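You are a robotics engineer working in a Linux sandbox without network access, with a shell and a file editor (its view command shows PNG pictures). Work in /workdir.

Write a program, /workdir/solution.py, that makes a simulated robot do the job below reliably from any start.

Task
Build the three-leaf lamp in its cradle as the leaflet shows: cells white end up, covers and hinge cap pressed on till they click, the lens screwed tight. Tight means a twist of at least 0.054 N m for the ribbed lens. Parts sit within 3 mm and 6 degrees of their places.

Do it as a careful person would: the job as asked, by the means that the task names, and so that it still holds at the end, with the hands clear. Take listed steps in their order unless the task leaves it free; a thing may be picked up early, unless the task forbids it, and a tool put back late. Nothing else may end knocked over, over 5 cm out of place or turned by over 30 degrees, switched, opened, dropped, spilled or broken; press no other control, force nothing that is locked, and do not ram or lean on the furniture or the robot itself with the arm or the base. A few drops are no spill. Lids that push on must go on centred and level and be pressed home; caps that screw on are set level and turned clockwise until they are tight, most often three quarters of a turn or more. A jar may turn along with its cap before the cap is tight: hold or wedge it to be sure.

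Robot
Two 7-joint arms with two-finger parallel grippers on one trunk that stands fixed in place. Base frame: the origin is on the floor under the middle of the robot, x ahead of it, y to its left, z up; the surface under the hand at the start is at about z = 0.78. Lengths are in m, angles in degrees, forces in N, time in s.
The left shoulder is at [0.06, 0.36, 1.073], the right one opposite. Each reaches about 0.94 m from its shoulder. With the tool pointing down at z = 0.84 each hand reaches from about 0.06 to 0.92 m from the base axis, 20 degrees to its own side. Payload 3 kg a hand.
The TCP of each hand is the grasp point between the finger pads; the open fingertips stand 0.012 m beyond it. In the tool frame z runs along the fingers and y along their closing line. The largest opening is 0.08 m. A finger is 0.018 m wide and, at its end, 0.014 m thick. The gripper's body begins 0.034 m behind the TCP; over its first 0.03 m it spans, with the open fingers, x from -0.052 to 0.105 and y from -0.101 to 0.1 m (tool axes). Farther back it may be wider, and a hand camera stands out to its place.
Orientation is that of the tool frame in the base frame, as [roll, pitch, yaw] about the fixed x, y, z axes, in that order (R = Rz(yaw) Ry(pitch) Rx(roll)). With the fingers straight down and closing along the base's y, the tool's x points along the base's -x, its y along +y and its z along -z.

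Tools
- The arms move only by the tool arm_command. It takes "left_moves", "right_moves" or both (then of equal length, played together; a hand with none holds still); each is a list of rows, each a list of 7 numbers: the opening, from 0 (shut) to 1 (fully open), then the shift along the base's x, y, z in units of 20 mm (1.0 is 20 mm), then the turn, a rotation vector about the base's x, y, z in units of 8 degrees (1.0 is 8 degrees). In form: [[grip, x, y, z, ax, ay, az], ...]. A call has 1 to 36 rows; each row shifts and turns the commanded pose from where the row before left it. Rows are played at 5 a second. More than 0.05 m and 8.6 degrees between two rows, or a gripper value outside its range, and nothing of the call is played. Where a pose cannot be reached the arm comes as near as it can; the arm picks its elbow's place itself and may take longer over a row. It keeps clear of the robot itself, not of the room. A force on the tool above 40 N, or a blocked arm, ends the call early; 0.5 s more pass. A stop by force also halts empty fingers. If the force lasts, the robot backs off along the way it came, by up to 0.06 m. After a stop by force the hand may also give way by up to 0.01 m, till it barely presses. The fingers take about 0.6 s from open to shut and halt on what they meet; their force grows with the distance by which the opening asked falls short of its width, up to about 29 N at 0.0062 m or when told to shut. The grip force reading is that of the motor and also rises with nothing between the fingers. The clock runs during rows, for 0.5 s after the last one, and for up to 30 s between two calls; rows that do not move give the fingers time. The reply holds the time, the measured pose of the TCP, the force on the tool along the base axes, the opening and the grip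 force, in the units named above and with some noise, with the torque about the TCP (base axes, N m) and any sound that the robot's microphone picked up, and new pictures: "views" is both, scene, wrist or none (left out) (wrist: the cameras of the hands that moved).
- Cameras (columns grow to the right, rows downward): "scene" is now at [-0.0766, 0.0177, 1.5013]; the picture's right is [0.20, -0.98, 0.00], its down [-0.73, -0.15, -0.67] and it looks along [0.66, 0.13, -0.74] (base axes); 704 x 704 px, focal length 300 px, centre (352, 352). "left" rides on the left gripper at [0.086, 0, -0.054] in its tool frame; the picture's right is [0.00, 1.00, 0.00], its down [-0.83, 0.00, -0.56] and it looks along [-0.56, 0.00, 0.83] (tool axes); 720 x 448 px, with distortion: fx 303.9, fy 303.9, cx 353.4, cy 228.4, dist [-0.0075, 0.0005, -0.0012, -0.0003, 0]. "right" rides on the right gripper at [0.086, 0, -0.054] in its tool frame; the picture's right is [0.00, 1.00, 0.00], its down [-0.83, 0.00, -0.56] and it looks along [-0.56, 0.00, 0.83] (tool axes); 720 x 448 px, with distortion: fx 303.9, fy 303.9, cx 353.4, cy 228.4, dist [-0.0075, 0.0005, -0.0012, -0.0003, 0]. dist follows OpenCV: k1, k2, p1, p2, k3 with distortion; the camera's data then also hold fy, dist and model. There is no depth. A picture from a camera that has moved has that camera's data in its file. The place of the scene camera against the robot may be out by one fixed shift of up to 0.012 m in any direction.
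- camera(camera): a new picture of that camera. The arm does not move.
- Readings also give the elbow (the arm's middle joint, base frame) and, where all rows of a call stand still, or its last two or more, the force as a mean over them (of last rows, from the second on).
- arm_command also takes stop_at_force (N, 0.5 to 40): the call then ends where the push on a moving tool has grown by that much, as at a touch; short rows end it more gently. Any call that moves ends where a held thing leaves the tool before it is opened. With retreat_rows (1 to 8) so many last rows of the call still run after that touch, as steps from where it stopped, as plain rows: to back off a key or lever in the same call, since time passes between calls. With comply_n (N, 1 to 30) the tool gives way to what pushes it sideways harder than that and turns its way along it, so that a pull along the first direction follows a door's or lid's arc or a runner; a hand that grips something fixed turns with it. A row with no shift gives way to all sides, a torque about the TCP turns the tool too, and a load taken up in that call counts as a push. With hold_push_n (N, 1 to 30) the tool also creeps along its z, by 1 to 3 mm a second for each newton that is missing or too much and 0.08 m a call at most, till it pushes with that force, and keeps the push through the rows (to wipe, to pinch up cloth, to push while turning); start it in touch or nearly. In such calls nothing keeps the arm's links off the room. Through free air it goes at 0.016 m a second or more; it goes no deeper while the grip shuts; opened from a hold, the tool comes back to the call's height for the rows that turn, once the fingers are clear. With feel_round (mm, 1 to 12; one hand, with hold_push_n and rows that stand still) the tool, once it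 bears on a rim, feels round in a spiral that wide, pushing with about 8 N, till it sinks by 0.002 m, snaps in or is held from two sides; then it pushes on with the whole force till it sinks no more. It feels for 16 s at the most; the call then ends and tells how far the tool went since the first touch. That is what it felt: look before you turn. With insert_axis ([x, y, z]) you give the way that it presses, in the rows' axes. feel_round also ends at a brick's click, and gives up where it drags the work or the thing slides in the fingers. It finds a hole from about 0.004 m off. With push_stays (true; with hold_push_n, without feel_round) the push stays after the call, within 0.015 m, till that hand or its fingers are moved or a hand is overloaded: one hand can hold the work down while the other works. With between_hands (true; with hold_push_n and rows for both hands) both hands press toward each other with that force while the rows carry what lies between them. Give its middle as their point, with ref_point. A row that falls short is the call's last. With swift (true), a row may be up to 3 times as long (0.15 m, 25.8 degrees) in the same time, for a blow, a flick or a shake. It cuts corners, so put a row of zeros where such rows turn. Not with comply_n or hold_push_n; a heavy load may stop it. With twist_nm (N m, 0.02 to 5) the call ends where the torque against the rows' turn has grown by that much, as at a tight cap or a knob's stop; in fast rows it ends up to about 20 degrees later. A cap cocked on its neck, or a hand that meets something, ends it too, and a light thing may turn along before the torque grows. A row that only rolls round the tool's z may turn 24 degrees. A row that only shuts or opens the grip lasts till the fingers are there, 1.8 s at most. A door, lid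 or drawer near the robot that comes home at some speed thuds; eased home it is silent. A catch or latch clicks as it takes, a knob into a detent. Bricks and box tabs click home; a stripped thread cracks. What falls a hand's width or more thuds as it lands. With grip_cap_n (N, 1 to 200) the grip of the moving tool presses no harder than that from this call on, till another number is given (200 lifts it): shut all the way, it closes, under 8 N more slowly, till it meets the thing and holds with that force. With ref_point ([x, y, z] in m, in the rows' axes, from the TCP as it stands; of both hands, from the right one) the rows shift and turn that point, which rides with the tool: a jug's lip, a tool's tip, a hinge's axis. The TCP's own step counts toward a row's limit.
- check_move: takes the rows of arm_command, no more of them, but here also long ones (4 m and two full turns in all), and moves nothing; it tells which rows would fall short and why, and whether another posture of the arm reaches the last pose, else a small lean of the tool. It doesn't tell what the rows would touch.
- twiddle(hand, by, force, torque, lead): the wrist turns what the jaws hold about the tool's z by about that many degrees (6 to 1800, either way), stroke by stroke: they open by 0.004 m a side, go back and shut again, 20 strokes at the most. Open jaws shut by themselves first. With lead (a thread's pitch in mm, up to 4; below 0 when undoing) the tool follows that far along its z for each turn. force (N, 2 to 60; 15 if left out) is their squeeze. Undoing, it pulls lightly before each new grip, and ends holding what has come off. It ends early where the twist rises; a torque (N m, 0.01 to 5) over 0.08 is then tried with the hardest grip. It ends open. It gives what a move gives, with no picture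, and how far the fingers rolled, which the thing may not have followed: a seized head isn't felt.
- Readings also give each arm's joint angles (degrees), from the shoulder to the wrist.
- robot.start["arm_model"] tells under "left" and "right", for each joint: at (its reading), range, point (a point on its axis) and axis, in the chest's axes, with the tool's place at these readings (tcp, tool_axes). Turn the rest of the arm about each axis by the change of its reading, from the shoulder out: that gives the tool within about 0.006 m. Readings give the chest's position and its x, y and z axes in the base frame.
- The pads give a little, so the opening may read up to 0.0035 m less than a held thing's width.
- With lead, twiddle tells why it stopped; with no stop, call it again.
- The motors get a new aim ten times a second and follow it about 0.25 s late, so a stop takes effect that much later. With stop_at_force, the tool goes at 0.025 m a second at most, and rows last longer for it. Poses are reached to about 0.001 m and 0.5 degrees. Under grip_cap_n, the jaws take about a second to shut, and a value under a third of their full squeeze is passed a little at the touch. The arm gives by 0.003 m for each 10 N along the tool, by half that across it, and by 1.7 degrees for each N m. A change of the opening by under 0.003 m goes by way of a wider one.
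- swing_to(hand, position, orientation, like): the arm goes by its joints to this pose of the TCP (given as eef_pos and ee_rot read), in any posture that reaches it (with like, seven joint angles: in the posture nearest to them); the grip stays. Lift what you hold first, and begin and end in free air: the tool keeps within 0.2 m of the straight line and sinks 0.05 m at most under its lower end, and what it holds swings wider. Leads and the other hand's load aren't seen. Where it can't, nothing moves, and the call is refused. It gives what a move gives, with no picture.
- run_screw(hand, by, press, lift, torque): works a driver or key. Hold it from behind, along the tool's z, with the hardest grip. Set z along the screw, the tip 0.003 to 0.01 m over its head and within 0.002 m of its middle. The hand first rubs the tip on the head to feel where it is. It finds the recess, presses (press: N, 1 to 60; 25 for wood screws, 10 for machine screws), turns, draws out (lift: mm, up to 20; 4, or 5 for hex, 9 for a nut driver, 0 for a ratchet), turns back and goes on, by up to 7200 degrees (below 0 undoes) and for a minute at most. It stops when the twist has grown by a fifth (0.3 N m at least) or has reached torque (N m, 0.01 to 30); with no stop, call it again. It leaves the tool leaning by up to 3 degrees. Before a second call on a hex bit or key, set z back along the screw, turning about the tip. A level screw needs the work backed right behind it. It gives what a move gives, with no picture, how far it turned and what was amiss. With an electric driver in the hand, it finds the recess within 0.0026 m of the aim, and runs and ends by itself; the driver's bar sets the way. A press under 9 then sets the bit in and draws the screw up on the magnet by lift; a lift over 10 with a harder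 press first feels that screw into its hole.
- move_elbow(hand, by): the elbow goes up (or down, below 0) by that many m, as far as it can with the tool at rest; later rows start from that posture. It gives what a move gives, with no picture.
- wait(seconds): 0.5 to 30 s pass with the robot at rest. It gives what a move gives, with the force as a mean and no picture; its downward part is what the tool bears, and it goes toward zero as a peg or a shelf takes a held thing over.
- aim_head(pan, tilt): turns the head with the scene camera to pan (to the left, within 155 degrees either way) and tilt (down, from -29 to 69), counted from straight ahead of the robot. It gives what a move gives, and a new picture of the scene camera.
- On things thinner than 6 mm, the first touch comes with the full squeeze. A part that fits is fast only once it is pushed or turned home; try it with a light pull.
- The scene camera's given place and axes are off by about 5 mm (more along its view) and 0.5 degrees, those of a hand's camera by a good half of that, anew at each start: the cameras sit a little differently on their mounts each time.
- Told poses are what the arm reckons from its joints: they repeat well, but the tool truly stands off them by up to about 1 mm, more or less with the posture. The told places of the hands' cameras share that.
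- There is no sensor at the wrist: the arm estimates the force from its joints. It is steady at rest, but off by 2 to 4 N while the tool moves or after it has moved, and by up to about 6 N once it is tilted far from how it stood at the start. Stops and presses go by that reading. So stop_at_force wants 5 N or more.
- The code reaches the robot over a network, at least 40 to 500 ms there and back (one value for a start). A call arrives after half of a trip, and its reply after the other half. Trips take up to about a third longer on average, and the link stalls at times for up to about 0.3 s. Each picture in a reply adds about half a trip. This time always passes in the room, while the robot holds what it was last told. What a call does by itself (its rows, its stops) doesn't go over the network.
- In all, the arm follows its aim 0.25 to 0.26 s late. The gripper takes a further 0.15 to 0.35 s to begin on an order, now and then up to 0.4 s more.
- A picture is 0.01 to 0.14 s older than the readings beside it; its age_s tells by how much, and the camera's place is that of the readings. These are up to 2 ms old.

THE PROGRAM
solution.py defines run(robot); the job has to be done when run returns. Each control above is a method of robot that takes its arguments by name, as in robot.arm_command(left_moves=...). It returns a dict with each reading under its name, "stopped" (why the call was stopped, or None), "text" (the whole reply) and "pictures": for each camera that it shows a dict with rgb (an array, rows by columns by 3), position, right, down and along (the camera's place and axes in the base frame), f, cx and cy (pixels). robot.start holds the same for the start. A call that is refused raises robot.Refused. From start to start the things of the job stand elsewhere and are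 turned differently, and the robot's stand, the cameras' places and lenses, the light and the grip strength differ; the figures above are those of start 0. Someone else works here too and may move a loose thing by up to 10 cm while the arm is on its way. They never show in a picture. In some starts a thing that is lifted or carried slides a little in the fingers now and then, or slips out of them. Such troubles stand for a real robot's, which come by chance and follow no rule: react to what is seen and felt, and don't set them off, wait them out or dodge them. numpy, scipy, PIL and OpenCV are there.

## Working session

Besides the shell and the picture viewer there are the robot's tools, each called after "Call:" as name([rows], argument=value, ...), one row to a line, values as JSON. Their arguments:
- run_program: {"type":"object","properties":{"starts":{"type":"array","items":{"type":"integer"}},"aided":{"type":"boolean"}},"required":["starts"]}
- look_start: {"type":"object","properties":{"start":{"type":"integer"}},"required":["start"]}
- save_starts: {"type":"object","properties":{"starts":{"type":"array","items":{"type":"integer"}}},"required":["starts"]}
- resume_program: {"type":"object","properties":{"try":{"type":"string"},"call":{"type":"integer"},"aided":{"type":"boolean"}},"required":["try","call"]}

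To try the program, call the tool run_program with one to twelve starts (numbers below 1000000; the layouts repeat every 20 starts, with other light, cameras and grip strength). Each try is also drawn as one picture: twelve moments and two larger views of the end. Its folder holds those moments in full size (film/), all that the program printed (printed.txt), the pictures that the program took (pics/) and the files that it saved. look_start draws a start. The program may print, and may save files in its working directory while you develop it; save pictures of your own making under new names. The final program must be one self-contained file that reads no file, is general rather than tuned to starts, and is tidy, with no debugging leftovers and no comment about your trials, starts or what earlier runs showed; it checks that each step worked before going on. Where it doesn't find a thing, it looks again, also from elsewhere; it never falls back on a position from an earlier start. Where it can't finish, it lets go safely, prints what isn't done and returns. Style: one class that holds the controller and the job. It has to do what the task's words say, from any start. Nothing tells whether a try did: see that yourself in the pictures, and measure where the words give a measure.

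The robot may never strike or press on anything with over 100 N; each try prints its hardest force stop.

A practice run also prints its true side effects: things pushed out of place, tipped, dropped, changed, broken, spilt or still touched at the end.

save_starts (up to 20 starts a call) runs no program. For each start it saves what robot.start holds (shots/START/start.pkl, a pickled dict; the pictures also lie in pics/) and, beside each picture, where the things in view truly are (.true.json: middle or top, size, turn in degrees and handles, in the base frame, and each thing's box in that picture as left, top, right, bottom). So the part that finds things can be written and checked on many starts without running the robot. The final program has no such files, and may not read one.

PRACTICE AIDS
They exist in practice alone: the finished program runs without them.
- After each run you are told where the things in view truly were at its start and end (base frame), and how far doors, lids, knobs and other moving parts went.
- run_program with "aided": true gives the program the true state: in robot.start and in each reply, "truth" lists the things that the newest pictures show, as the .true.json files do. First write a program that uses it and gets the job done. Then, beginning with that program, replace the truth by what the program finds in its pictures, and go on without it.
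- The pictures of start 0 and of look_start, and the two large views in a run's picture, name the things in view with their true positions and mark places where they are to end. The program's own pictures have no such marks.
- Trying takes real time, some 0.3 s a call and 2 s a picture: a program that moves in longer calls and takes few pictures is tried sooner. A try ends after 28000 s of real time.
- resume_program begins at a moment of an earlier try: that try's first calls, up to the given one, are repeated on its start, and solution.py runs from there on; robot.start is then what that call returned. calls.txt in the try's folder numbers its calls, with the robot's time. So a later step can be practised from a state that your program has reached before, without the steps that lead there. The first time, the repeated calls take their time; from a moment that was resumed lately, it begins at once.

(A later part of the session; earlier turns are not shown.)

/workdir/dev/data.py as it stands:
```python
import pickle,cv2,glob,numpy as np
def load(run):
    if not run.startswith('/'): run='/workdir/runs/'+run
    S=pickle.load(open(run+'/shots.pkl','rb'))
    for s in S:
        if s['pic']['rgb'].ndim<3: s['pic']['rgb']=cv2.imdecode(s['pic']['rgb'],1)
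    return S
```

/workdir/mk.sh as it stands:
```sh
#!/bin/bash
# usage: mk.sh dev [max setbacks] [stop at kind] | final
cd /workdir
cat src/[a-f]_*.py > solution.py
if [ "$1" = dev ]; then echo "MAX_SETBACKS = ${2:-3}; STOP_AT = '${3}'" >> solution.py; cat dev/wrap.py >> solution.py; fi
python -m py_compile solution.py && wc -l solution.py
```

```bash
cd /workdir; cat src/c_vision.py src/d_detect.py
```

```text
# ---------------------------------------------------------------- pictures

BOARD_RGB = np.array([165.0, 150.0, 120.0])


def ramp(value, low, high):
    return np.clip((value - low) / (high - low), 0, 1)


def make_view(picture, eye, gain):
    """An undistorted, white-balanced picture with its gradients and a map for each colour."""
    lens = np.array([[picture["f"], 0, picture["cx"]], [0, picture.get("fy", picture["f"]), picture["cy"]], [0, 0, 1]])
    size = picture["rgb"].shape[1::-1]
    maps = cv2.initUndistortRectifyMap(lens, np.array(picture.get("dist", np.zeros(5)), float), None, lens, size, cv2.CV_32FC1)
    rgb = cv2.remap(picture["rgb"].astype(np.float32), *maps, cv2.INTER_CUBIC, borderMode=cv2.BORDER_REPLICATE)
    rgb = np.maximum(rgb, 0) * np.float32(gain)
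    smooth = cv2.GaussianBlur(rgb, (0, 0), 0.7)
    level = cv2.GaussianBlur(rgb.mean(2), (0, 0), 4)[..., None] + 25
    slopes = [cv2.Scharr(smooth, cv2.CV_32F, dx, 1 - dx) / 32 / level for dx in (1, 0)]
    return Record(rgb=rgb, lens=lens, size=size, eye=eye, slopes=slopes, colours=colour_maps(rgb), fingers=[])


def colour_maps(rgb):
    def tints(blur):
        image = cv2.GaussianBlur(rgb, (0, 0), blur)
        red, green, blue = np.log(image + 6).transpose(2, 0, 1)
        return image.mean(2), red - green, blue - green

    light, red, blue = tints(0.8)
    orange = ramp(red, 0.4, 0.6) * ramp(blue, 0.0, -0.15)
    purple = ramp(blue, 0.18, 0.33) * ramp(red, 0.03, 0.13)
    white = ramp(light, 70, 110) * ramp(blue - red, -0.21, -0.13) * ramp(red, -0.2, -0.12) * ramp(blue, 0.25, 0.15)
    tan = ramp(light, 50, 80) * ramp(blue - red, -0.15, -0.22) * ramp(red, 0.3, 0.2) * ramp(red, -0.05, 0.02)
    light, red, blue = tints(1.5)
    dark = ramp(light, 150, 115) * ramp(blue - red, -0.13, -0.03) * ramp(red, -0.2, -0.1) * ramp(blue, 0.25, 0.15)
    return np.stack([np.ones_like(light), orange, purple, white, dark, tan, ramp(light, 65, 95)]).astype(np.float32)


def project(view, points):
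    local = carry(inv(view.eye), points)
    return local[..., :2] / np.maximum(local[..., 2:], 1) * np.diag(view.lens)[:2] + view.lens[:2, 2]


def at_height(view, pixels, z):
    """Where the rays through pixels meet the level z."""
    pixels = np.asarray(pixels, float)
    flat = (pixels - view.lens[:2, 2]) / np.diag(view.lens)[:2]
    rays = np.concatenate([flat, np.ones_like(flat[..., :1])], -1) @ view.eye[:3, :3].T
    return view.eye[:3, 3] + rays * (z - view.eye[2, 3]) / np.minimum(rays[..., 2:], -1e-3)


def sample(image, pixels):
    return cv2.remap(image, pixels.astype(np.float32), None, cv2.INTER_LINEAR)


def in_frame(view, pixels, border=3):
    return ((pixels > border) & (pixels < np.array(view.size) - 1 - border)).all(-1)


def standing(things):
    """Those things that can hide others."""
    return [item for item in things if item.kind not in ("bench", "board")]


def visible_edges(items, view, others, limit):
    """Points on those edges of the items that should show in the view, with their normals in the picture."""
    eye, rows = view.eye[:3, 3], []
    for item in items:
        form = item.form
        rays = carry(inv(item.pose), eye) - form.points
        first, second = (rays * form.first).sum(1) > 0, (rays * form.second).sum(1) > 0
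        keep = (first != second) | (first & form.sharp)
        rim = (first != second) & (form.colours == form.main)
        steps, outward = (v[keep] @ item.pose[:3, :3].T for v in (form.steps, form.first + form.second))
        rows.append(np.c_[carry(item.pose, form.points[keep]), steps, outward, rim[keep], form.colours[keep]])
    rows = np.vstack(rows)
    pixels = project(view, rows[:, :3])
    steps = project(view, rows[:, :3] + rows[:, 3:6]) - pixels
    normals = unit(steps[:, ::-1] * (1, -1))
    normals[((project(view, rows[:, :3] + 0.1 * rows[:, 6:9]) - pixels) * normals).sum(1) < 0] *= -1
    lengths = norm(steps, axis=1) * in_frame(view, pixels) * (carry(inv(view.eye), rows[:, :3])[:, 2] > 15)
    spacing = max(1.5, lengths.sum() / limit)
    counts = np.diff(np.floor(np.cumsum(lengths) / spacing), prepend=0)
    index = np.flatnonzero(counts)
    for item in items:
        index = index[~hidden(rows[index, :3], eye, item, -0.15)]
    unhindered = len(index)
    for item in standing(others) + view.fingers:
        index = index[~hidden(rows[index, :3], eye, item, 0.6)]
    return Record(points=rows[index, :3], pixels=pixels[index], normals=normals[index], rim=rows[index, 9] > 0,
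                  colours=rows[index, 10].astype(int), lengths=counts[index] * spacing, shown=len(index) / max(unhindered, 1))


def edge_profiles(view, edges, reach):
    """How much each pixel across an edge point looks like that edge, from 0 to 1, and the raw slopes."""
    offsets = np.arange(-reach, reach + 1)
    normals = edges.normals[:, None]
    pixels = edges.pixels[:, None] + offsets[:, None] * normals
    dx, dy = (sample(slope, pixels) for slope in view.slopes)
    across = norm(dx * normals[..., :1] + dy * normals[..., 1:], axis=2)
    along = norm(dx * normals[..., 1:] - dy * normals[..., :1], axis=2)
    slope = np.maximum(across - along, 0).astype(np.float32)
    peak = slope / (cv2.dilate(slope, np.ones((1, 5))) + 1e-6)
    strength = slope ** 2 / (slope ** 2 + 0.035 ** 2) * peak ** 3
    x, y = np.clip((pixels - 2.5 * normals).round().astype(int), 0, np.array(view.size) - 1).transpose(2, 0, 1)
    inside = view.colours[edges.colours[:, None], y, x]
    return (strength * (0.4 + 0.6 * inside)).astype(np.float32), across


def edge_motion(view, edges, frame):
    """How many pixels each edge point moves across its edge per mm and degree of motion in frame."""
    local = carry(inv(view.eye), edges.points)
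    scaled = edges.normals * np.diag(view.lens)[:2] / local[:, 2:]
    pull = np.c_[scaled, -(scaled * local[:, :2]).sum(1) / local[:, 2]] @ view.eye[:3, :3].T @ frame[:3, :3]
    return np.c_[pull, np.radians(np.cross(carry(inv(frame), edges.points), pull))]


def search_step(profiles, motion, weights, guess, spread, share):
    """The motion that puts most edge points on edges: a random search that narrows down."""
    rng = np.random.default_rng(0)
    reach = profiles.shape[1] // 2
    rows = np.arange(len(motion)) * profiles.shape[1] + reach
    mean, root, best = np.zeros(6), np.diag(spread * share), np.zeros((1, 6))
    for blur in np.geomspace(max(reach / 9, 1), 0.8, 6):
        soft = cv2.dilate(profiles, np.ones((1, 2 * int(blur) + 1)))
        soft = cv2.GaussianBlur(soft, (2 * int(2 * blur) + 1, 1), blur)
        soft[:, [0, -1]] = 0
        steps = np.vstack([best, mean + rng.standard_normal((500, 6)) @ root.T])
        moves = np.clip(np.rint(steps @ motion.T), -reach, reach).astype(int)
        scores = soft.ravel()[rows + moves] @ weights - 0.006 * (((steps + guess) / spread) ** 2).sum(1)
        best = steps[np.argsort(-scores)[:30]]
        mean = best[:10].mean(0)
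        root = 1.2 * np.linalg.cholesky(np.cov(best.T) + np.diag((0.01 * spread) ** 2))
    return best[0]


def polish_step(profiles, slopes, motion, lengths, guess, spread):
    """The robust least-squares motion that takes each edge point to the nearest edge."""
    reach = profiles.shape[1] // 2
    offsets, rows = np.arange(-reach, reach + 1), np.arange(len(motion))
    found = np.argmax((profiles * np.exp(-offsets ** 2 / 12))[:, 1:-1], axis=1) + 1
    before, at, after = (slopes[rows, found + k] for k in (-1, 0, 1))
    misses = offsets[found] + np.clip(0.5 * (after - before) / np.maximum(2 * at - before - after, 1e-6), -0.7, 0.7)
    noise = np.hypot(0.35, 0.12 * norm(motion[:, :3], axis=1))
    step = np.zeros(6)
    for width in (3, 2, 1.5, 1.5):
        weights = profiles[rows, found] * lengths / 15 / noise ** 2 / (1 + ((misses - motion @ step) / noise / width) ** 2) ** 2
        information = motion.T @ (weights[:, None] * motion) + np.diag(spread ** -2.0)
        step = np.linalg.solve(information, motion.T @ (weights * misses) - guess / spread ** 2)
    return step


def fit(items, views, others, spread, axes=np.eye(4), pivot=None):
    """Moves the items as one till their edges lie on those of the views.

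    spread is how far they may be off: 3 x mm along the axes, 3 x degrees about the pivot (else their middle).
    The result holds the motion, the moved items and how well the pictures bear them out.
    """
    spread = np.array(spread, float)
    frame = placed(axes, np.mean([centre(item) for item in items], axis=0) if pivot is None else pivot)
    guess = np.zeros(6)
    for share in (1.0, 0.35, 0, 0, None):
        motion = frame @ shift(*guess[:3]) @ spin(guess[3:]) @ inv(frame)
        trial = [thing(item.kind, item.form, motion @ item.pose) for item in items]
        seen = [(view, visible_edges(trial, view, others, 400)) for view in views]
        seen = [(view, edges) for view, edges in seen if len(edges.points) > 5]
        if not seen:
            return Record(motion=np.eye(4), items=items, support=0.0, detail=0.0, length=0.0, shown=0.0, off=0.0)
        moves = np.vstack([edge_motion(view, edges, frame @ shift(*guess[:3])) for view, edges in seen])
        lengths = np.concatenate([edges.lengths for _, edges in seen])
        rims = np.concatenate([edges.rim for _, edges in seen])
        reach = int(np.clip(2.5 * (share or 0) * np.percentile(norm(moves * spread, axis=1), 90), 5, 70))
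        profiles, slopes = (np.vstack(part) for part in zip(*(edge_profiles(*pair, reach) for pair in seen)))
        weights = lengths * np.where(rims, 1, 0.6)
        if share:
            guess += search_step(profiles, moves, weights / weights.sum(), guess, spread, share)
        elif share == 0:
            guess += polish_step(profiles, slopes, moves, weights, guess, spread)
    hits = profiles[:, reach - 1:reach + 2].max(1) * lengths
    return Record(motion=motion, items=trial, support=hits[rims].sum() / (lengths[rims].sum() + 10),
                  detail=(hits - 0.2 * lengths)[~rims].sum() / lengths.sum(), length=weights.sum(),
                  shown=max(edges.shown for _, edges in seen), off=norm(guess / spread))


# ---------------------------------------------------------------- finding parts

def lying(tilts, step, period=360, rolls=(0,)):
    return [turn("z", yaw) @ turn("y", tilt) @ turn("z", roll)
            for tilt in tilts for roll in rolls for yaw in range(0, period, step)]


NESTS_IN = {"hub": ("holders", "cradle"), "cell": ("holders", "hub"), "cap": ("hub", "cell"), "lens": ("cap",)}
BOARD_Z = 788.0
COUNT = {"hub": 1, "cell": 3, "leaf": 3, "strip": 3, "cover": 3, "cap": 1, "lens": 1}
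RESTS = {
    "hub": lying((0, 180), 15, 120) + lying((62, 90), 20, rolls=(60,)),
    "cell": lying((0, 180), 360) + lying((50, 90), 15),
    "leaf": lying((0, 180), 12) + [pose @ turn("x", 90 * side) for pose in lying((0,), 15) for side in (-1, 1)],
    "strip": lying((0, 180), 12, 180),
    "cover": lying((0, 180), 12, 180) + [pose @ turn("x", 90) for pose in lying((0,), 15)],
    "cap": lying((0, 180), 360) + lying((129,), 30),
    "lens": lying((0, 180), 360) + lying((90,), 30)}


def outlines(item, view):
    """Each solid of the item as its colour and its outline in the picture, the farthest first."""
    to_eye, found = inv(view.eye) @ item.pose, []
    for s in item.form.solids:
        local = carry(to_eye, s.points)
        front, back = local[local[:, 2] > 10][:, None], local[local[:, 2] <= 10]
        if len(front):
            cuts = front + (back - front) * (front[..., 2:] - 10) / (front[..., 2:] - back[:, 2:])
            local = np.vstack([front[:, 0], cuts.reshape(-1, 3)])
            pixels = local[:, :2] / local[:, 2:] * np.diag(view.lens)[:2] + view.lens[:2, 2]
            found.append((norm(local.mean(0)), s.colour, cv2.convexHull(pixels.round().astype(np.int32))[:, 0]))
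    return [(colour, polygon) for _, colour, polygon in sorted(found, key=lambda entry: -entry[0])]


def evidence(view, colour, known):
    """For each pixel, from -1 to 1, whether it shows something new of that colour; 0 where that can't be told."""
    covered = np.zeros((2, *view.size[::-1]), np.uint8)
    for item in standing(known) + view.fingers:
        for own, polygon in outlines(item, view):
            cv2.fillConvexPoly(covered[int(own == colour or item.kind in ("fingers", "body"))], polygon, 1)
    signs = 2 * view.colours[COLOURS.index(colour)] - 1
    signs[(covered[0] > 0) & (signs < 0)] = 0
    signs[cv2.dilate(covered[1], np.ones((3, 3))) > 0] = 0
    return signs


def template(item, view):
    """The item as it would show: its top left corner, a colour for each pixel, and weights for its key colour."""
    polygons = [entry for entry in outlines(item, view) if entry[0]]
    corners = np.vstack([polygon for _, polygon in polygons] or [(0, 0)])
    low, size = corners.min(0) - 5, np.minimum(np.ptp(corners, axis=0) + 11, 700)
    colours = np.zeros(size[::-1], np.uint8)
    for colour, polygon in polygons:
        cv2.fillConvexPoly(colours, polygon - low, COLOURS.index(colour))
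    inside = np.uint8(colours == item.form.main)
    around = cv2.dilate(inside, np.ones((11, 11))) - inside
    return low, colours, np.float32(0.6 * inside / max(inside.sum(), 1) - 0.4 * around / max(around.sum(), 1))


def cut_out(image, low, shape):
    return cv2.warpAffine(image, np.float32(np.c_[np.eye(2), -low]), (int(shape[1]), int(shape[0])))


def guesses(kind, view, signs, seed, level):
    """The ways in which a part may lie on that level near the seed pixel, each with how well its outline matches."""
    form = FORMS[kind]
    for rest in RESTS[kind]:
        middle = carry(rest, form.middle)
        height = level + middle[2] - carry(rest, form.corners)[:, 2].min()
        point = at_height(view, seed, height)
        slack = int(0.7 * form.radius * view.lens[0, 0] / max(norm(point - view.eye[:3, 3]), 100))
        low, _, weights = template(thing(kind, form, placed(rest, point - middle)), view)
        window = cut_out(signs, low - slack, np.add(weights.shape, 2 * slack))
        _, score, _, offset = cv2.minMaxLoc(cv2.matchTemplate(window, weights, cv2.TM_CCORR))
        yield score + 0.06 * rest[2, 2], thing(kind, form, placed(rest, at_height(view, np.add(seed, offset) - slack, height) - middle))


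def unrest(item, known):
    """How far the item floats above the known things or sinks into them."""
    points = carry(item.pose, item.form.skin)
    sunk = -clearance(points, [other for other in known if other.kind not in NESTS_IN.get(item.kind, ())], 0)
    return max(sunk, clearance(points, known, 20))


def judged(item, views, signs, known, eye, flat=False):
    """The item fitted to the views, with a merit up to about 1 for how its edges and colours match and how it rests."""
    freedom = [(3, 3, 0.2, 0.15, 0.15, 5)] if flat else [(3, 3, 9, 7, 7, 7), facing(centre(item) - eye)]
    result = fit([item], views, known, *freedom)
    item, match, told, spots = result.items[0], 0.0, 0.15, []
    for view, own in zip(views, signs):
        low, colours, weights = template(item, view)
        window = cut_out(own, low, weights.shape)
        match, told = match + (weights * window).sum(), told + abs(weights[window != 0]).sum()
        for colour in set(np.unique(colours)) - {0, item.form.main}:
            spots += list(cut_out(view.colours[colour], low, weights.shape)[(colours == colour) & (window != 0)] - 0.3)
    item.shown, item.flat = result.shown, flat
    item.merit = (np.sqrt(result.support * max(match / told, 0)) + 0.4 * result.detail + 0.25 * sum(spots) / (len(spots) + 15)
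                  + 0.03 * item.pose[2, 2] + 0.07 * flat - 0.025 * max(unrest(item, known) - 2, 0))
    return item


def turned_over(item):
    about = item.pose @ shift(*item.form.middle)
    return [about @ turn(axis, 180) @ inv(about) @ item.pose for axis in ("x" if item.kind != "leaf" else "xyz")]


def laid_flat(item, poses, eye, known):
    """Those poses, made level and moved along the line of sight till the part rests on something known."""
    top = known[0].pose[2, 3]
    for pose in poses:
        rest = inv(facing(pose[:3, 2] * np.sign(pose[2, 2]))) @ placed(pose, (0, 0, 0))
        middle, ray = carry(rest, item.form.middle), carry(pose, item.form.middle) - eye
        for level in top + np.array([-8, 0, 9.5][:2 + (item.kind == "strip")]):
            height = level + middle[2] - carry(rest, item.form.corners)[:, 2].min()
            flat = placed(rest, eye + ray * (height - eye[2]) / ray[2] - middle)
            if abs(pose[2, 2]) > 0.9 and abs(height - eye[2] - ray[2]) < 16 and unrest(thing(item.kind, item.form, flat), known) < 3:
                yield flat


def best_variant(item, views, signs, known, eye):
    """The item, or the same turned over, end for end, nearer, farther or lying flat, whichever suits the views best."""
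    def best(poses, flat):
        return max([item] + [judged(thing(item.kind, item.form, pose), views, signs, known, eye, flat) for pose in poses],
                   key=lambda other: other.merit)

    item = best(turned_over(item) + [shift(*(step * unit(centre(item) - eye))) @ item.pose for step in (0, -12, 12)], False)
    return best(laid_flat(item, [item.pose] + turned_over(item), eye, known), True)


def find_parts(views, colour, kinds, known, levels):
    """The parts of these kinds, all of one colour, that the views show beside the known things.

    levels(view, pixel) gives the heights on which a part may lie there.
    """
    found, signs = [], [evidence(view, colour, known) for view in views]
    for index, view in enumerate(views):
        open_area = cv2.GaussianBlur(signs[index], (0, 0), 2) > 0.3
        seeds = cv2.distanceTransform(np.uint8(open_area), cv2.DIST_L2, 3)
        while seeds.max() > (2 if colour == "purple" else 5):
            _, width, _, seed = cv2.minMaxLoc(seeds)
            cv2.circle(seeds, seed, int(10 + 1.5 * width), 0, -1)
            options = sorted((option for level in levels(view, seed) for kind in kinds
                              for option in guesses(kind, view, signs[index], seed, level)), key=lambda option: -option[0])
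            rivals = []
            for score, item in options:
                tried = [norm(rotvec(inv(rival.pose) @ item.pose)) for rival in rivals if rival.kind == item.kind]
                if score < max(0.25, options[0][0] - 0.25):
                    break
                if len(tried) < 7 and min(tried, default=180) > 25:
                    rivals.append(judged(item, views, signs, known + found, view.eye[:3, 3]))
            best = max(rivals, key=lambda item: item.merit, default=None)
            if best and best.merit > 0.3:
                best = best_variant(best, views, signs, known + found, view.eye[:3, 3])
            if best and best.merit > 0.5:
                found.append(best)
                signs = [evidence(other, colour, known + found) for other in views]
                seeds[signs[index] == 0] = 0
    return found


def find_board(views):
    """The rough pose of the bright board on the dark bench, but for a half turn."""
    xs, ys, size = np.arange(100.0, 1100, 5), np.arange(-900.0, 900, 5), np.ptp(FORMS["board"].corners, axis=0)[:2]
    grid = np.stack(np.meshgrid(xs, ys, BOARD_Z), -1)[:, :, 0]
    signs = np.zeros(grid.shape[:2], np.float32)
    for view in views:
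        signs += sample(evidence(view, "bright", []), project(view, grid))
    options = []
    for yaw in range(-90, 90, 2):
        inner, outer = (cv2.fillConvexPoly(np.zeros((181, 181), np.float32),
                                           np.int32(cv2.boxPoints(((90, 90), tuple((size + margin) / 5), yaw)).round()), 1)
                        for margin in (0, 50))
        weights = inner / inner.sum() - (outer - inner) / (outer - inner).sum()
        _, score, _, (column, row) = cv2.minMaxLoc(cv2.filter2D(np.clip(signs, -1, 1), -1, weights, borderType=cv2.BORDER_CONSTANT))
        options.append((score, shift(*grid[row, column]) @ turn("z", yaw)))
    return max(options, key=lambda option: option[0])[1]


def board_gain(views, board):
    """The factors for red, green and blue that give the board its usual colour."""
    points = carry(board, [(x, y, 0) for x in range(-80, 130, 15) for y in range(-360, 361, 15)])[None]
    colours = []
    for view in views:
        pixels = project(view, points)
        colours.append(sample(view.rgb, pixels)[sample(evidence(view, "bright", []), pixels) > 0.5])
    return BOARD_RGB / np.median(np.vstack(colours), axis=0)
```

```bash
cd /workdir/dev; cat wrap.py lib.py t21.py t32.py t33.py
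```

```text
# ======================= development wrapper
import pickle, time, traceback, sys
np.set_printoptions(precision=1, suppress=True, linewidth=200)
T0 = time.time()
_log = open("log.txt", "w")
def L(*a): print(*a, file=_log, flush=True)
def six(T): return np.r_[T[:3, 3], rotvec(T)]
def tyaw(T): return "(%.1f %.1f %.1f | yaw %.1f tilt %.1f)" % (*T[:3, 3], heading(T[:3, 0]), angle_between(T[:3, 2], UP))
def bbc(item):
    if item.kind == "hub": return centre(item)
    return carry(item.pose, (item.form.low + item.form.high) / 2)
class Spy:
    def __init__(s, robot): s.r = robot; s.start = robot.start; s.Refused = robot.Refused; s.n = 0; s.truth = []; s.t = 0
    def __getattr__(s, name):
        def call(**kw):
            s.n += 1
            try: r = getattr(s.r, name)(**kw)
            except s.Refused as e:
                L("   refused", name, str(e)[:300]); raise
            s.t = r.get("time_s", s.t)
            if name == "camera": s.truth = r.get("truth") or []
            if name == "check_move":
                if "fall short" in r["text"]: L("   check:", r["text"][:18], r["text"].split("(", 1)[-1][:110].replace("\n", " / "))
            elif name != "camera":
                h = kw.get("hand") or ("left" if "left_moves" in kw else "right")
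                if r.get("stopped") or r.get("heard") or kw.get("stop_at_force", 9) != 9 or name != "arm_command":
                    L("   #%d %s %s" % (s.n, name, h), np.array(r[h + "_eef_pos"]) * 1000, "F", r[h + "_ft_force"], "w", r[h + "_width"], "stop:", str(r.get("stopped")).replace("the force on the tool changed by as much as was asked", "F").split("; the c")[0][:90], "heard:", r.get("heard"))
                    if name == "twiddle": L("     ", [l for l in r["text"].split("\n") if not l.startswith(("left", "right", "chest", "head"))], r[h + "_ft_torque"])
            return r
        return call
class Dev(LampBuilder):
    shots = 0
    def tr(s, item):
        name = item.kind
        c = [t for t in s.robot.truth if t["name"].split()[-1] == name]
        if not c: return ""
        t = min(c, key=lambda t: norm(np.array(t["centre"]) * 1000 - bbc(item)))
        if name == "hub":
            t = dict(t); t["centre"] = np.array(t["centre"]) - 0.0065 * np.array([np.cos(np.radians(t["yaw"] + 90)), np.sin(np.radians(t["yaw"] + 90)), 0])
        return "e-t %s y%s t%s" % (bbc(item) - np.array(t["centre"]) * 1000, t.get("yaw"), t.get("tilt"))
    def look(s, hand):
        v = super().look(hand); s.shots += 1
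        pic = {k: v.picture[k] for k in v.picture}
        ser = lambda it: (it.kind, it.pose.copy())
        pickle.dump(dict(pic=pic, tool=v.tool, hand=hand, mount=s.mount[hand], gain=s.gain[hand], truth=s.robot.truth, call=s.robot.n, width=s.width(hand),
                         other=(s.tool(OTHER[hand]), s.width(OTHER[hand])), station=[ser(i) for i in s.station], loose=[ser(i) for i in s.loose],
                         built={k: ser(i) for k, i in s.built.items()}, held={k: ser(i) for k, i in s.held.items()}, caller=sys._getframe(2).f_code.co_name + "." + sys._getframe(1).f_code.co_name),
                    open("v%03d.pkl" % s.shots, "wb"))
        return v
    def find_station(s):
        super().find_station()
        L("cradle", tyaw(s.cradle.pose), "t", s.robot.t, "cpu %.0f" % time.process_time())
        for it in s.loose: L("  ", it.kind, "%.2f" % it.merit, tyaw(it.pose))
    def locate(s, kind, *a):
        r = super().locate(kind, *a); p = r[0]
        L("  located v%d" % s.shots, kind, "%.2f" % p.merit, "flat" * p.flat, tyaw(p.pose), s.tr(p)); return r
    def plan(s, *a):
        t = time.process_time(); p, route = super().plan(*a)
        L("  plan", route, p.hand, "cost %.2f" % p.cost, "grip", p.grip.pose[:3, 3], p.grip.pose[:3, 2], "twist", rotvec(inv(p.grip.pose) @ p.grip.take).round(), "w", p.grip.width, "open %.0f" % p.opening, "drop", getattr(getattr(p.onward, "place", None), "drop", None), "cpu %.0f" % (time.process_time() - t)); return p, route
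    def grasp(s, hand, part, *a):
        try: super().grasp(hand, part, *a)
        finally: L("  grasp v%d" % s.shots, tyaw(part.pose), s.tr(part), "width %.1f" % s.width(hand))
    def choose(s, hand, places):
        p = super().choose(hand, places); s._place = p; return p
    def hand_over(s, *a):
        L("  hand over"); return super().hand_over(*a)
    def set_down(s, *a):
        L("  set down"); super().set_down(*a); L("   at", tyaw(s.loose[-1].pose))
    def register(s, hand, *a):
        b = s.bias[hand].copy(); v = super().register(hand, *a)
        s._reg = "bias %s hub %s" % (s.bias[hand], six(s.play.get(("hub", 0), np.eye(4)))[3:]); return v
    def measure_held(s, hand, view):
        b = s.held[hand].pose.copy(); p = super().measure_held(hand, view)
        it = thing(s.held[hand].kind, s.held[hand].form, p)
        L("   held v%d" % s.shots, "change", six(s.held[hand].pose @ inv(b)), "to place", tyaw(inv(shift(z=-getattr(s._place, "drop", 0)) @ s._place.pose) @ p) if hasattr(s, "_place") else "", s.tr(it), getattr(s, "_reg", "")); return p
    def move(s, hand, *corners, **kw):
        try: return super().move(hand, *corners, **kw)
        except Setback:
            L("   miss", s.tool(hand)[:3, 3] - corners[-1][:3, 3], six(inv(corners[-1]) @ s.tool(hand))[3:], "goal", corners[-1][:3, 3], "lean/yaw", rotvec(facing(-corners[-1][:3, 2])), round(yaw_of(corners[-1])), s.reply[hand + "_joint angles"], s.reply[hand + "_ft_force"], "w", s.width(hand)); raise
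    def inspect(s, key, *a):
        r = super().inspect(key, *a); seat = s.seat(*key) @ s.placing.turn
        L("  inspect v%d" % s.shots, "%.2f" % r.merit, tyaw(inv(seat) @ r.pose), "misfit %.1f %.1f" % misfit(r, seat), s.tr(r), s._reg); return r
    def persist(s, step, *a):
        L("==", step.__name__, a, "call", s.robot.n, "t", s.robot.t, "cpu %.0f" % time.process_time(), "v", s.shots)
        if a and a[0] == globals().get("STOP_AT"): raise KeyboardInterrupt
        def logged(*a):
            try: step(*a)
            except Setback as e:
                L("  SETBACK", e, "call", s.robot.n, "v", s.shots); s.setbacks = getattr(s, "setbacks", 0) + 1
                if s.setbacks >= MAX_SETBACKS: raise KeyboardInterrupt
                raise
        return super().persist(logged, *a)
def run(robot):
    d = Dev(Spy(robot))
    try: d.build()
    except KeyboardInterrupt: print("dev stop")
    except Exception: L(traceback.format_exc()); print(traceback.format_exc()[-600:])
    L("final", [(t["name"].split()[-1], t["centre"], t.get("yaw"), t.get("tilt")) for t in d.robot.truth][:0], "real %.0f" % (time.time() - T0))
    L("end call", d.robot.n, "t", d.robot.t, "cpu %.0f" % time.process_time())
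import glob,sys
import warnings; warnings.simplefilter('ignore')
exec(''.join(open(f).read() for f in sorted(glob.glob('/workdir/src/[a-f]_*.py'))))
from data import load
from meas import tile
from PIL import Image
NOMINAL=shift(86,0,-54)@np.block([[Rotation.from_euler('xyz',[-34.23,0,90],degrees=True).as_matrix(),np.zeros((3,1))],[np.zeros((1,3)),np.ones((1,1))]])
def toolpose(st,h):
    T=shift(*np.array(st[h+'_eef_pos'])*1000); T[:3,:3]=Rotation.from_euler('xyz',st[h+'_ee_rot'],degrees=True).as_matrix(); return T
def toldeye(p):
    T=shift(*np.array(p['position'])*1000); T[:3,:3]=Rotation.from_matrix(np.array([p['right'],p['down'],p['along']]).T).as_matrix(); return T
def draw(view,items,others=[],k=4,box=None,gain=1.0,pad=25):
    e=visible_edges(items,view,others,1500)
    if box is None:
        lo=np.maximum(e.pixels.min(0)-pad,0).astype(int); hi=np.minimum(e.pixels.max(0)+pad,view.size).astype(int); box=(*lo,*hi)
    x0,y0,x1,y1=box
    if k>20: k=k/max(x1-x0,y1-y0)
    im=cv2.resize(np.clip(view.rgb[y0:y1,x0:x1]*gain,0,255).astype(np.uint8),None,fx=k,fy=k,interpolation=cv2.INTER_CUBIC)
    for p,r in zip(e.pixels,e.rim):
        q=((p-(x0,y0)+0.5)*k-0.5)
        cv2.circle(im,tuple((q*16).round().astype(int).tolist()),12,(0,255,0) if r else (0,200,255),-1,cv2.LINE_AA,4)
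    return im
def six(T): return np.r_[T[:3,3],rotvec(T)]
np.set_printoptions(precision=2,suppress=True,linewidth=200)
import pickle
def calT(c): return shift(*c[:3]*1000)@spin(np.degrees(c[3:]))
def boardgain(s,S,eye):
    v=Record(eye=eye,lens=np.array([[s['pic']['f'],0,s['pic']['cx']],[0,s['pic']['f'],s['pic']['cy']],[0,0,1]]),size=(720,448))
    P=np.array([[x,y,788] for x in np.linspace(-80,110,12) for y in np.linspace(-360,360,40)])+(S[0],S[1],0)
    uv=project(v,P).round().astype(int); ok=(uv[:,0]>0)&(uv[:,0]<719)&(uv[:,1]>0)&(uv[:,1]<300)
    return BOARD_RGB/np.median(s['pic']['rgb'][uv[ok,1],uv[ok,0]],0)
def views12(run,hand='left',names=None,S=(600,0),cal='cal12.pkl'):
    c=calT(pickle.load(open('/workdir/dev/'+cal,'rb'))[hand]); out=[]
    shots=load(run)
    g=np.nanmedian([boardgain(s,S,toldeye(s['pic'])) for s in shots if s['hand']==hand],0)
    for i,s in enumerate(shots):
        if s['hand']!=hand or (names and s['name'] not in names): continue
        v=make_view(s['pic'],toldeye(s['pic'])@c,g); v.shot=s; v.i=i; v.tool=toolpose(s['state'],hand)
        v.fingers=[thing('fingers',finger_form(round(s['state'][hand+'_width']*1000)),v.tool)]
        out.append(v)
    return out
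import copy,os
def calib(shots,h,S0):
    sh=[s for s in shots if s['hand']==h and s['state'][h+'_width']>0.079 and s['name'] in('cradle','survey')]
    g=np.nanmedian([boardgain(s,S0,toldeye(s['pic'])) for s in sh],0)
    V=[make_view(s['pic'],NOMINAL,g) for s in sh[:7]]
    pads=[thing('f',pad_form(80),np.eye(4))]
    mount=inv(fit(pads,V,[],[3,3,4,.02,.02,.02]).motion)@NOMINAL; E=[]
    for s,v in zip(sh,V):
        if s['name']!='cradle': continue
        T=toolpose(s['state'],h); v.eye=T@mount; v.fingers=[thing('fingers',finger_form(80),T)]
        ff=fit([thing('c',FORMS['cradle'],shift(S0[0]+1.2,S0[1],787.6))],[v],[],[2,2,2,.5,.5,.5]); E.append(rotvec(inv(T)@inv(ff.motion)@T))
    mount=spin(np.median(E,0)*(1,1,0))@mount
    for v in V: v.eye=mount; v.fingers=[]
    f=fit(pads,V,[],[.7,.7,.7,.01,.01,.5]); mount=inv(f.motion)@mount
    return mount,g
CALRUN={'start12':('004_start12',(600,0)),'start0':('003_start0',(500,150))}
def getviews(run,names=None,idx=None):
    shots=load(run); key=run.split('_')[1]
    cr,S0=CALRUN.get(key,(run,None))
    if S0 is None: S0=shots[0]['S']*1000
    fn=f'/workdir/dev/mount_{key}.pkl'
    if not os.path.exists(fn):
        cs=load(cr); pickle.dump({h:calib(cs,h,S0) for h in('left','right') if any(s['hand']==h and s['name']=='cradle' for s in cs)},open(fn,'wb'))
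    M=pickle.load(open(fn,'rb')); out=[]
    for i,s in enumerate(shots):
        h=s['hand']
        if h not in M or (names and s['name'] not in names) or (idx is not None and i not in idx): continue
        T=toolpose(s['state'],h); v=make_view(s['pic'],T@M[h][0],M[h][1]); v.shot=s; v.i=i; v.tool=T; v.hand=h
        v.fingers=[thing('fingers',finger_form(round(s['state'][h+'_width']*1000)),T)]
        v.cradle=thing('cradle',FORMS['cradle'],shift(S0[0]+1.2,S0[1],787.6)); out.append(v)
    return out
def truthpose(t):
    k=t['name'].split()[-1]; c=np.array(t['centre'])*1000; yaw=t.get('yaw',0)
    if k=='hub': return k,shift(*c)@turn('z',yaw+90)@shift(-6.5,0,-37.5)
    if k=='leaf': return k,shift(*c)@turn('z',yaw+180)@shift(-6.5,0,-6.5)
    if k in FORMS and k!='cradle': return k,shift(*c)@turn('z',yaw)@shift(0,0,-t['size'][2]*500)
    return None,None
def truththings(v):
    out=[]
    for t in v.shot['truth']:
        k,T=truthpose(t)
        if k: it=thing(k,FORMS[k],T); it.tilt=t['tilt']; out.append(it)
    return out
def rundir(run): return glob.glob(f'/workdir/runs/{int(run):03d}_*')[0] if str(run).isdigit() else glob.glob(f'/workdir/runs/{run}*')[0]
def V(run,n,mount=None,gain=None):
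    d=pickle.load(open(f'{rundir(run)}/v{n:03d}.pkl','rb'))
    v=make_view(d['pic'],d['tool']@(d['mount'] if mount is None else mount),d['gain'] if gain is None else gain); v.tool=d['tool']; v.hand=d['hand']; v.d=d; v.picture=d['pic']
    v.fingers=hand_things(d['tool'],d['width'])[:1]+hand_things(*d['other'])
    T=lambda e:thing(e[0],FORMS[e[0]],e[1])
    v.station=[T(e) for e in d['station']]; v.loose=[T(e) for e in d['loose']]; v.built={k:T(e) for k,e in d['built'].items()}
    v.held=[thing(e[0],FORMS[e[0]],d['tool']@e[1]) for k,e in d['held'].items() if k==d['hand']]
    v.world=v.station+list(v.built.values())+v.loose; v.truth=d['truth']; v.caller=d['caller']
    return v
def sheet(ims,cols=3,size=None,name='a'):
    h=max(i.shape[0] for i in ims); w=max(i.shape[1] for i in ims); rows=(len(ims)+cols-1)//cols
    out=np.zeros((rows*h,cols*w,3),np.uint8)
    for k,i in enumerate(ims): out[k//cols*h:k//cols*h+i.shape[0],k%cols*w:k%cols*w+i.shape[1]]=i
    Image.fromarray(out).save(f'/workdir/v/{name}.png')
def raw(v,gain=1.0): return np.clip(v.rgb*gain,0,255).astype(np.uint8)
import time, json
from lib import *
def layout(n):
    T=[]
    for cam in('scene','left','right'):
        for t in json.load(open(f'/workdir/shots/{n}/pics/000_{cam}.true.json'))['things']:
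            if all(t['name']!=o['name'] or norm(np.subtract(t['centre'],o['centre']))>0.002 for o in T): T.append(t)
    return T
SS=[(500,150),(650,0),(550,-50),(550,50),(600,-50),(550,50),(450,150),(550,-50),(550,50),(650,0),(550,-50),(500,50),(600,0),(500,0),(600,50),(650,50),(500,0),(650,-50),(550,150),(600,-50)]
class Fake(LampBuilder):
    def __init__(s,n):
        s.built={}; s.loose=[]; s.held={}; s.play={}; s.aim={h:shift(400,0,1000) for h in SIDE}
        s.set_station(shift(*SS[n],788))
        s.station.append(thing('leaflet',FORMS['leaflet'],shift(SS[n][0]+(180 if n==7 else 174),SS[n][1]+{7:73,11:12,19:-10}.get(n,20),780)))
        for t in layout(n):
            k,T=truthpose(t)
            if k in COUNT:
                it=thing(k,FORMS[k],T); it.tilt=t['tilt']; c=np.array(t['centre'])*1000
                if t['tilt']>1:
                    def tilted(a): return thing(k,FORMS[k],shift(*c)@turn('z',a)@turn('y',t['tilt'])@turn('z',-a)@shift(*-c)@T)
                    it.pose=min((tilted(a) for a in range(0,360,3)),key=lambda o:unrest(o,s.station)).pose
                    if k=='hub': it.pose=shift(*c)@turn('y',90)@turn('z',60)@shift(z=-37.5)
                    if k=='cell' and t['tilt']<80: it.pose=tilted(0).pose
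                s.loose.append(it)
from t21 import *
def setup(n,kind,i,at=None):
    b=Fake(n); part=min([p for p in b.loose if p.kind==kind],key=lambda p:norm(centre(p)[:2]-at))
    for k,j in [(k,j) for k,c in COUNT.items() for j in range(c)]:
        if (k,j)==(kind,i): break
        b.built[k,j]=thing(k,FORMS[k],b.seat(k,j)); q=next(p for p in b.loose if p.kind==k and p is not part); b.loose=[p for p in b.loose if p is not q]
    return b,part
def ly(p): return 'lean %s yaw %.0f'%(rotvec(facing(-p[:3,2]))[:2].round(),yaw_of(p))
def show(b,part,kind,i,tag,both=False):
    seat=b.seat(kind,i); things=b.world(part); hands=b.hands_for(centre(part))
    direct=by_family(partial(best_placement,seat_places(kind,seat),things))
    over=by_family(lambda h,g:next(handovers(kind,direct,things,h,g),NO_WAY))
    aside=by_family(partial(best_placement,upright_places(kind,b.cradle.pose,b.world()),things))
    for name,on in(('direct',direct),('aside',aside),('over',over)):
        t0=time.time(); pl=next(picks(part,hands,things,on),None)
        print(tag,kind,name,'%.0fs'%(time.time()-t0),end=' ')
        if pl:
            print(pl.hand,'cost %.1f'%pl.cost,pl.grip.pose[:3,3].round(),pl.grip.pose[:3,2],'twist',rotvec(inv(pl.grip.pose)@pl.grip.take).round(),(inv(pl.grip.pose)@pl.grip.take)[:3,3].round(),'open %.0f'%pl.opening,'room %.1f'%hand_room(pl.pose,pl.opening,things),ly(pl.pose),'| then',ly(pl.onward.pose),getattr(pl.onward.place,'drop',pl.onward.pose[:3,3].round()) if name!='over' else (ly(pl.onward.taking),pl.onward.taking[:3,3].round(),pl.onward.grip.pose[:3,2:].T.round(1).tolist()))
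            if not both: break
        else: print('NONE')
if __name__=='__main__':
  for n,kind,i,at in((3,'cell',2,(721,52)),(17,'cell',2,(820,-29)),(8,'cell',2,(457,465)),(19,'hub',0,(822,226)),(0,'cover',2,(690,-121)),(3,'cover',2,(718,-271)),(6,'cover',2,(607,-226)),(19,'cover',2,(795,-405))):
    if sys.argv[1:] and kind not in sys.argv[1:]: continue
    b,part=setup(n,kind,i,at); show(b,part,kind,i,n,kind=='cell')
from t32 import *
for n,at in((3,(721,52)),(17,(820,-29))):
    b,part=setup(n,'cell',2,at); part.pose=part.pose@turn('z',heading(part.pose[2,:2])); th=[t for t in b.world(part) if t.kind in('cradle','leaflet','board','bench','hub','cap','lens')]
    for aside in(0,14,26):
        R=[]
        for pitch in range(36,80,3):
            for z in range(12,46,3):
                for depth in(3.5,5):
                    back=12+(9*np.cos(np.radians(pitch))-depth)/np.sin(np.radians(pitch))
                    p=part.pose@shift(0,-aside*np.sign(part.pose[1,1])*-1,z)@turn('y',pitch)@turn('z',0)@DOWN@shift(z=-back)
                    if p[0,0]>0: p=p@turn('z',180)
                    f=clearance(carry(p,finger_form(21+2*aside).skin),th,12)
                    if f>0: R.append((min(f,clearance(carry(p,FORMS['body'].skin),th,12)),f,pitch,z,depth,back,p))
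        for r in sorted(R,key=lambda e:-e[0])[:3]: print(n,aside,np.round(r[:6],1),ly(r[6]),carry(inv(b.cradle.pose),r[6][:3,3]).round(),[round(strain(h,r[6]),1) for h in SIDE])
```

```bash
cd /workdir; sed -n 283,305p src/f_job.py; ./mk.sh dev 4
```

```text
        others = [*others, *self.in_hand(hand, view.tool)]
        result = fit([self.cradle], [view], self.world(self.cradle) + others, (0.5, 0.5, 0.5, 0.005, 0.005, 0.005))
        if result.support > 0.3:
            correction = view.tool[:3, 3] - carry(result.motion, view.tool[:3, 3])
            self.bias[hand] = self.bias[hand] + correction
            self.aim[hand], view.eye, view.tool = (shift(*correction) @ pose for pose in (self.aim[hand], view.eye, view.tool))
        for (kind, index), base in self.built.items():
            if kind in PLAY:
                play, self.play[kind, index] = self.play.get((kind, index), np.eye(4)), np.eye(4)
                self.arrange()
                group = [base] + [self.built[rider, index] for rider in PLAY[kind].riders if (rider, index) in self.built]
                result = fit(group, [view], self.world(*group) + others, PLAY[kind].spread, base.pose, carry(base.pose, PLAY[kind].pivot))
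                seen = result.support > 0.35 and result.shown > 0.45
                self.play[kind, index] = inv(base.pose) @ result.items[0].pose if seen else play
        self.arrange()
        return view

    def arrange(self):
        for key, item in self.built.items():
            item.pose = self.seat(*key) @ self.play.get(key, np.eye(4))

    def measure_held(self, hand, view):
        """Updates how the part sits in the fingers, and gives its pose."""
1671 solution.py
```

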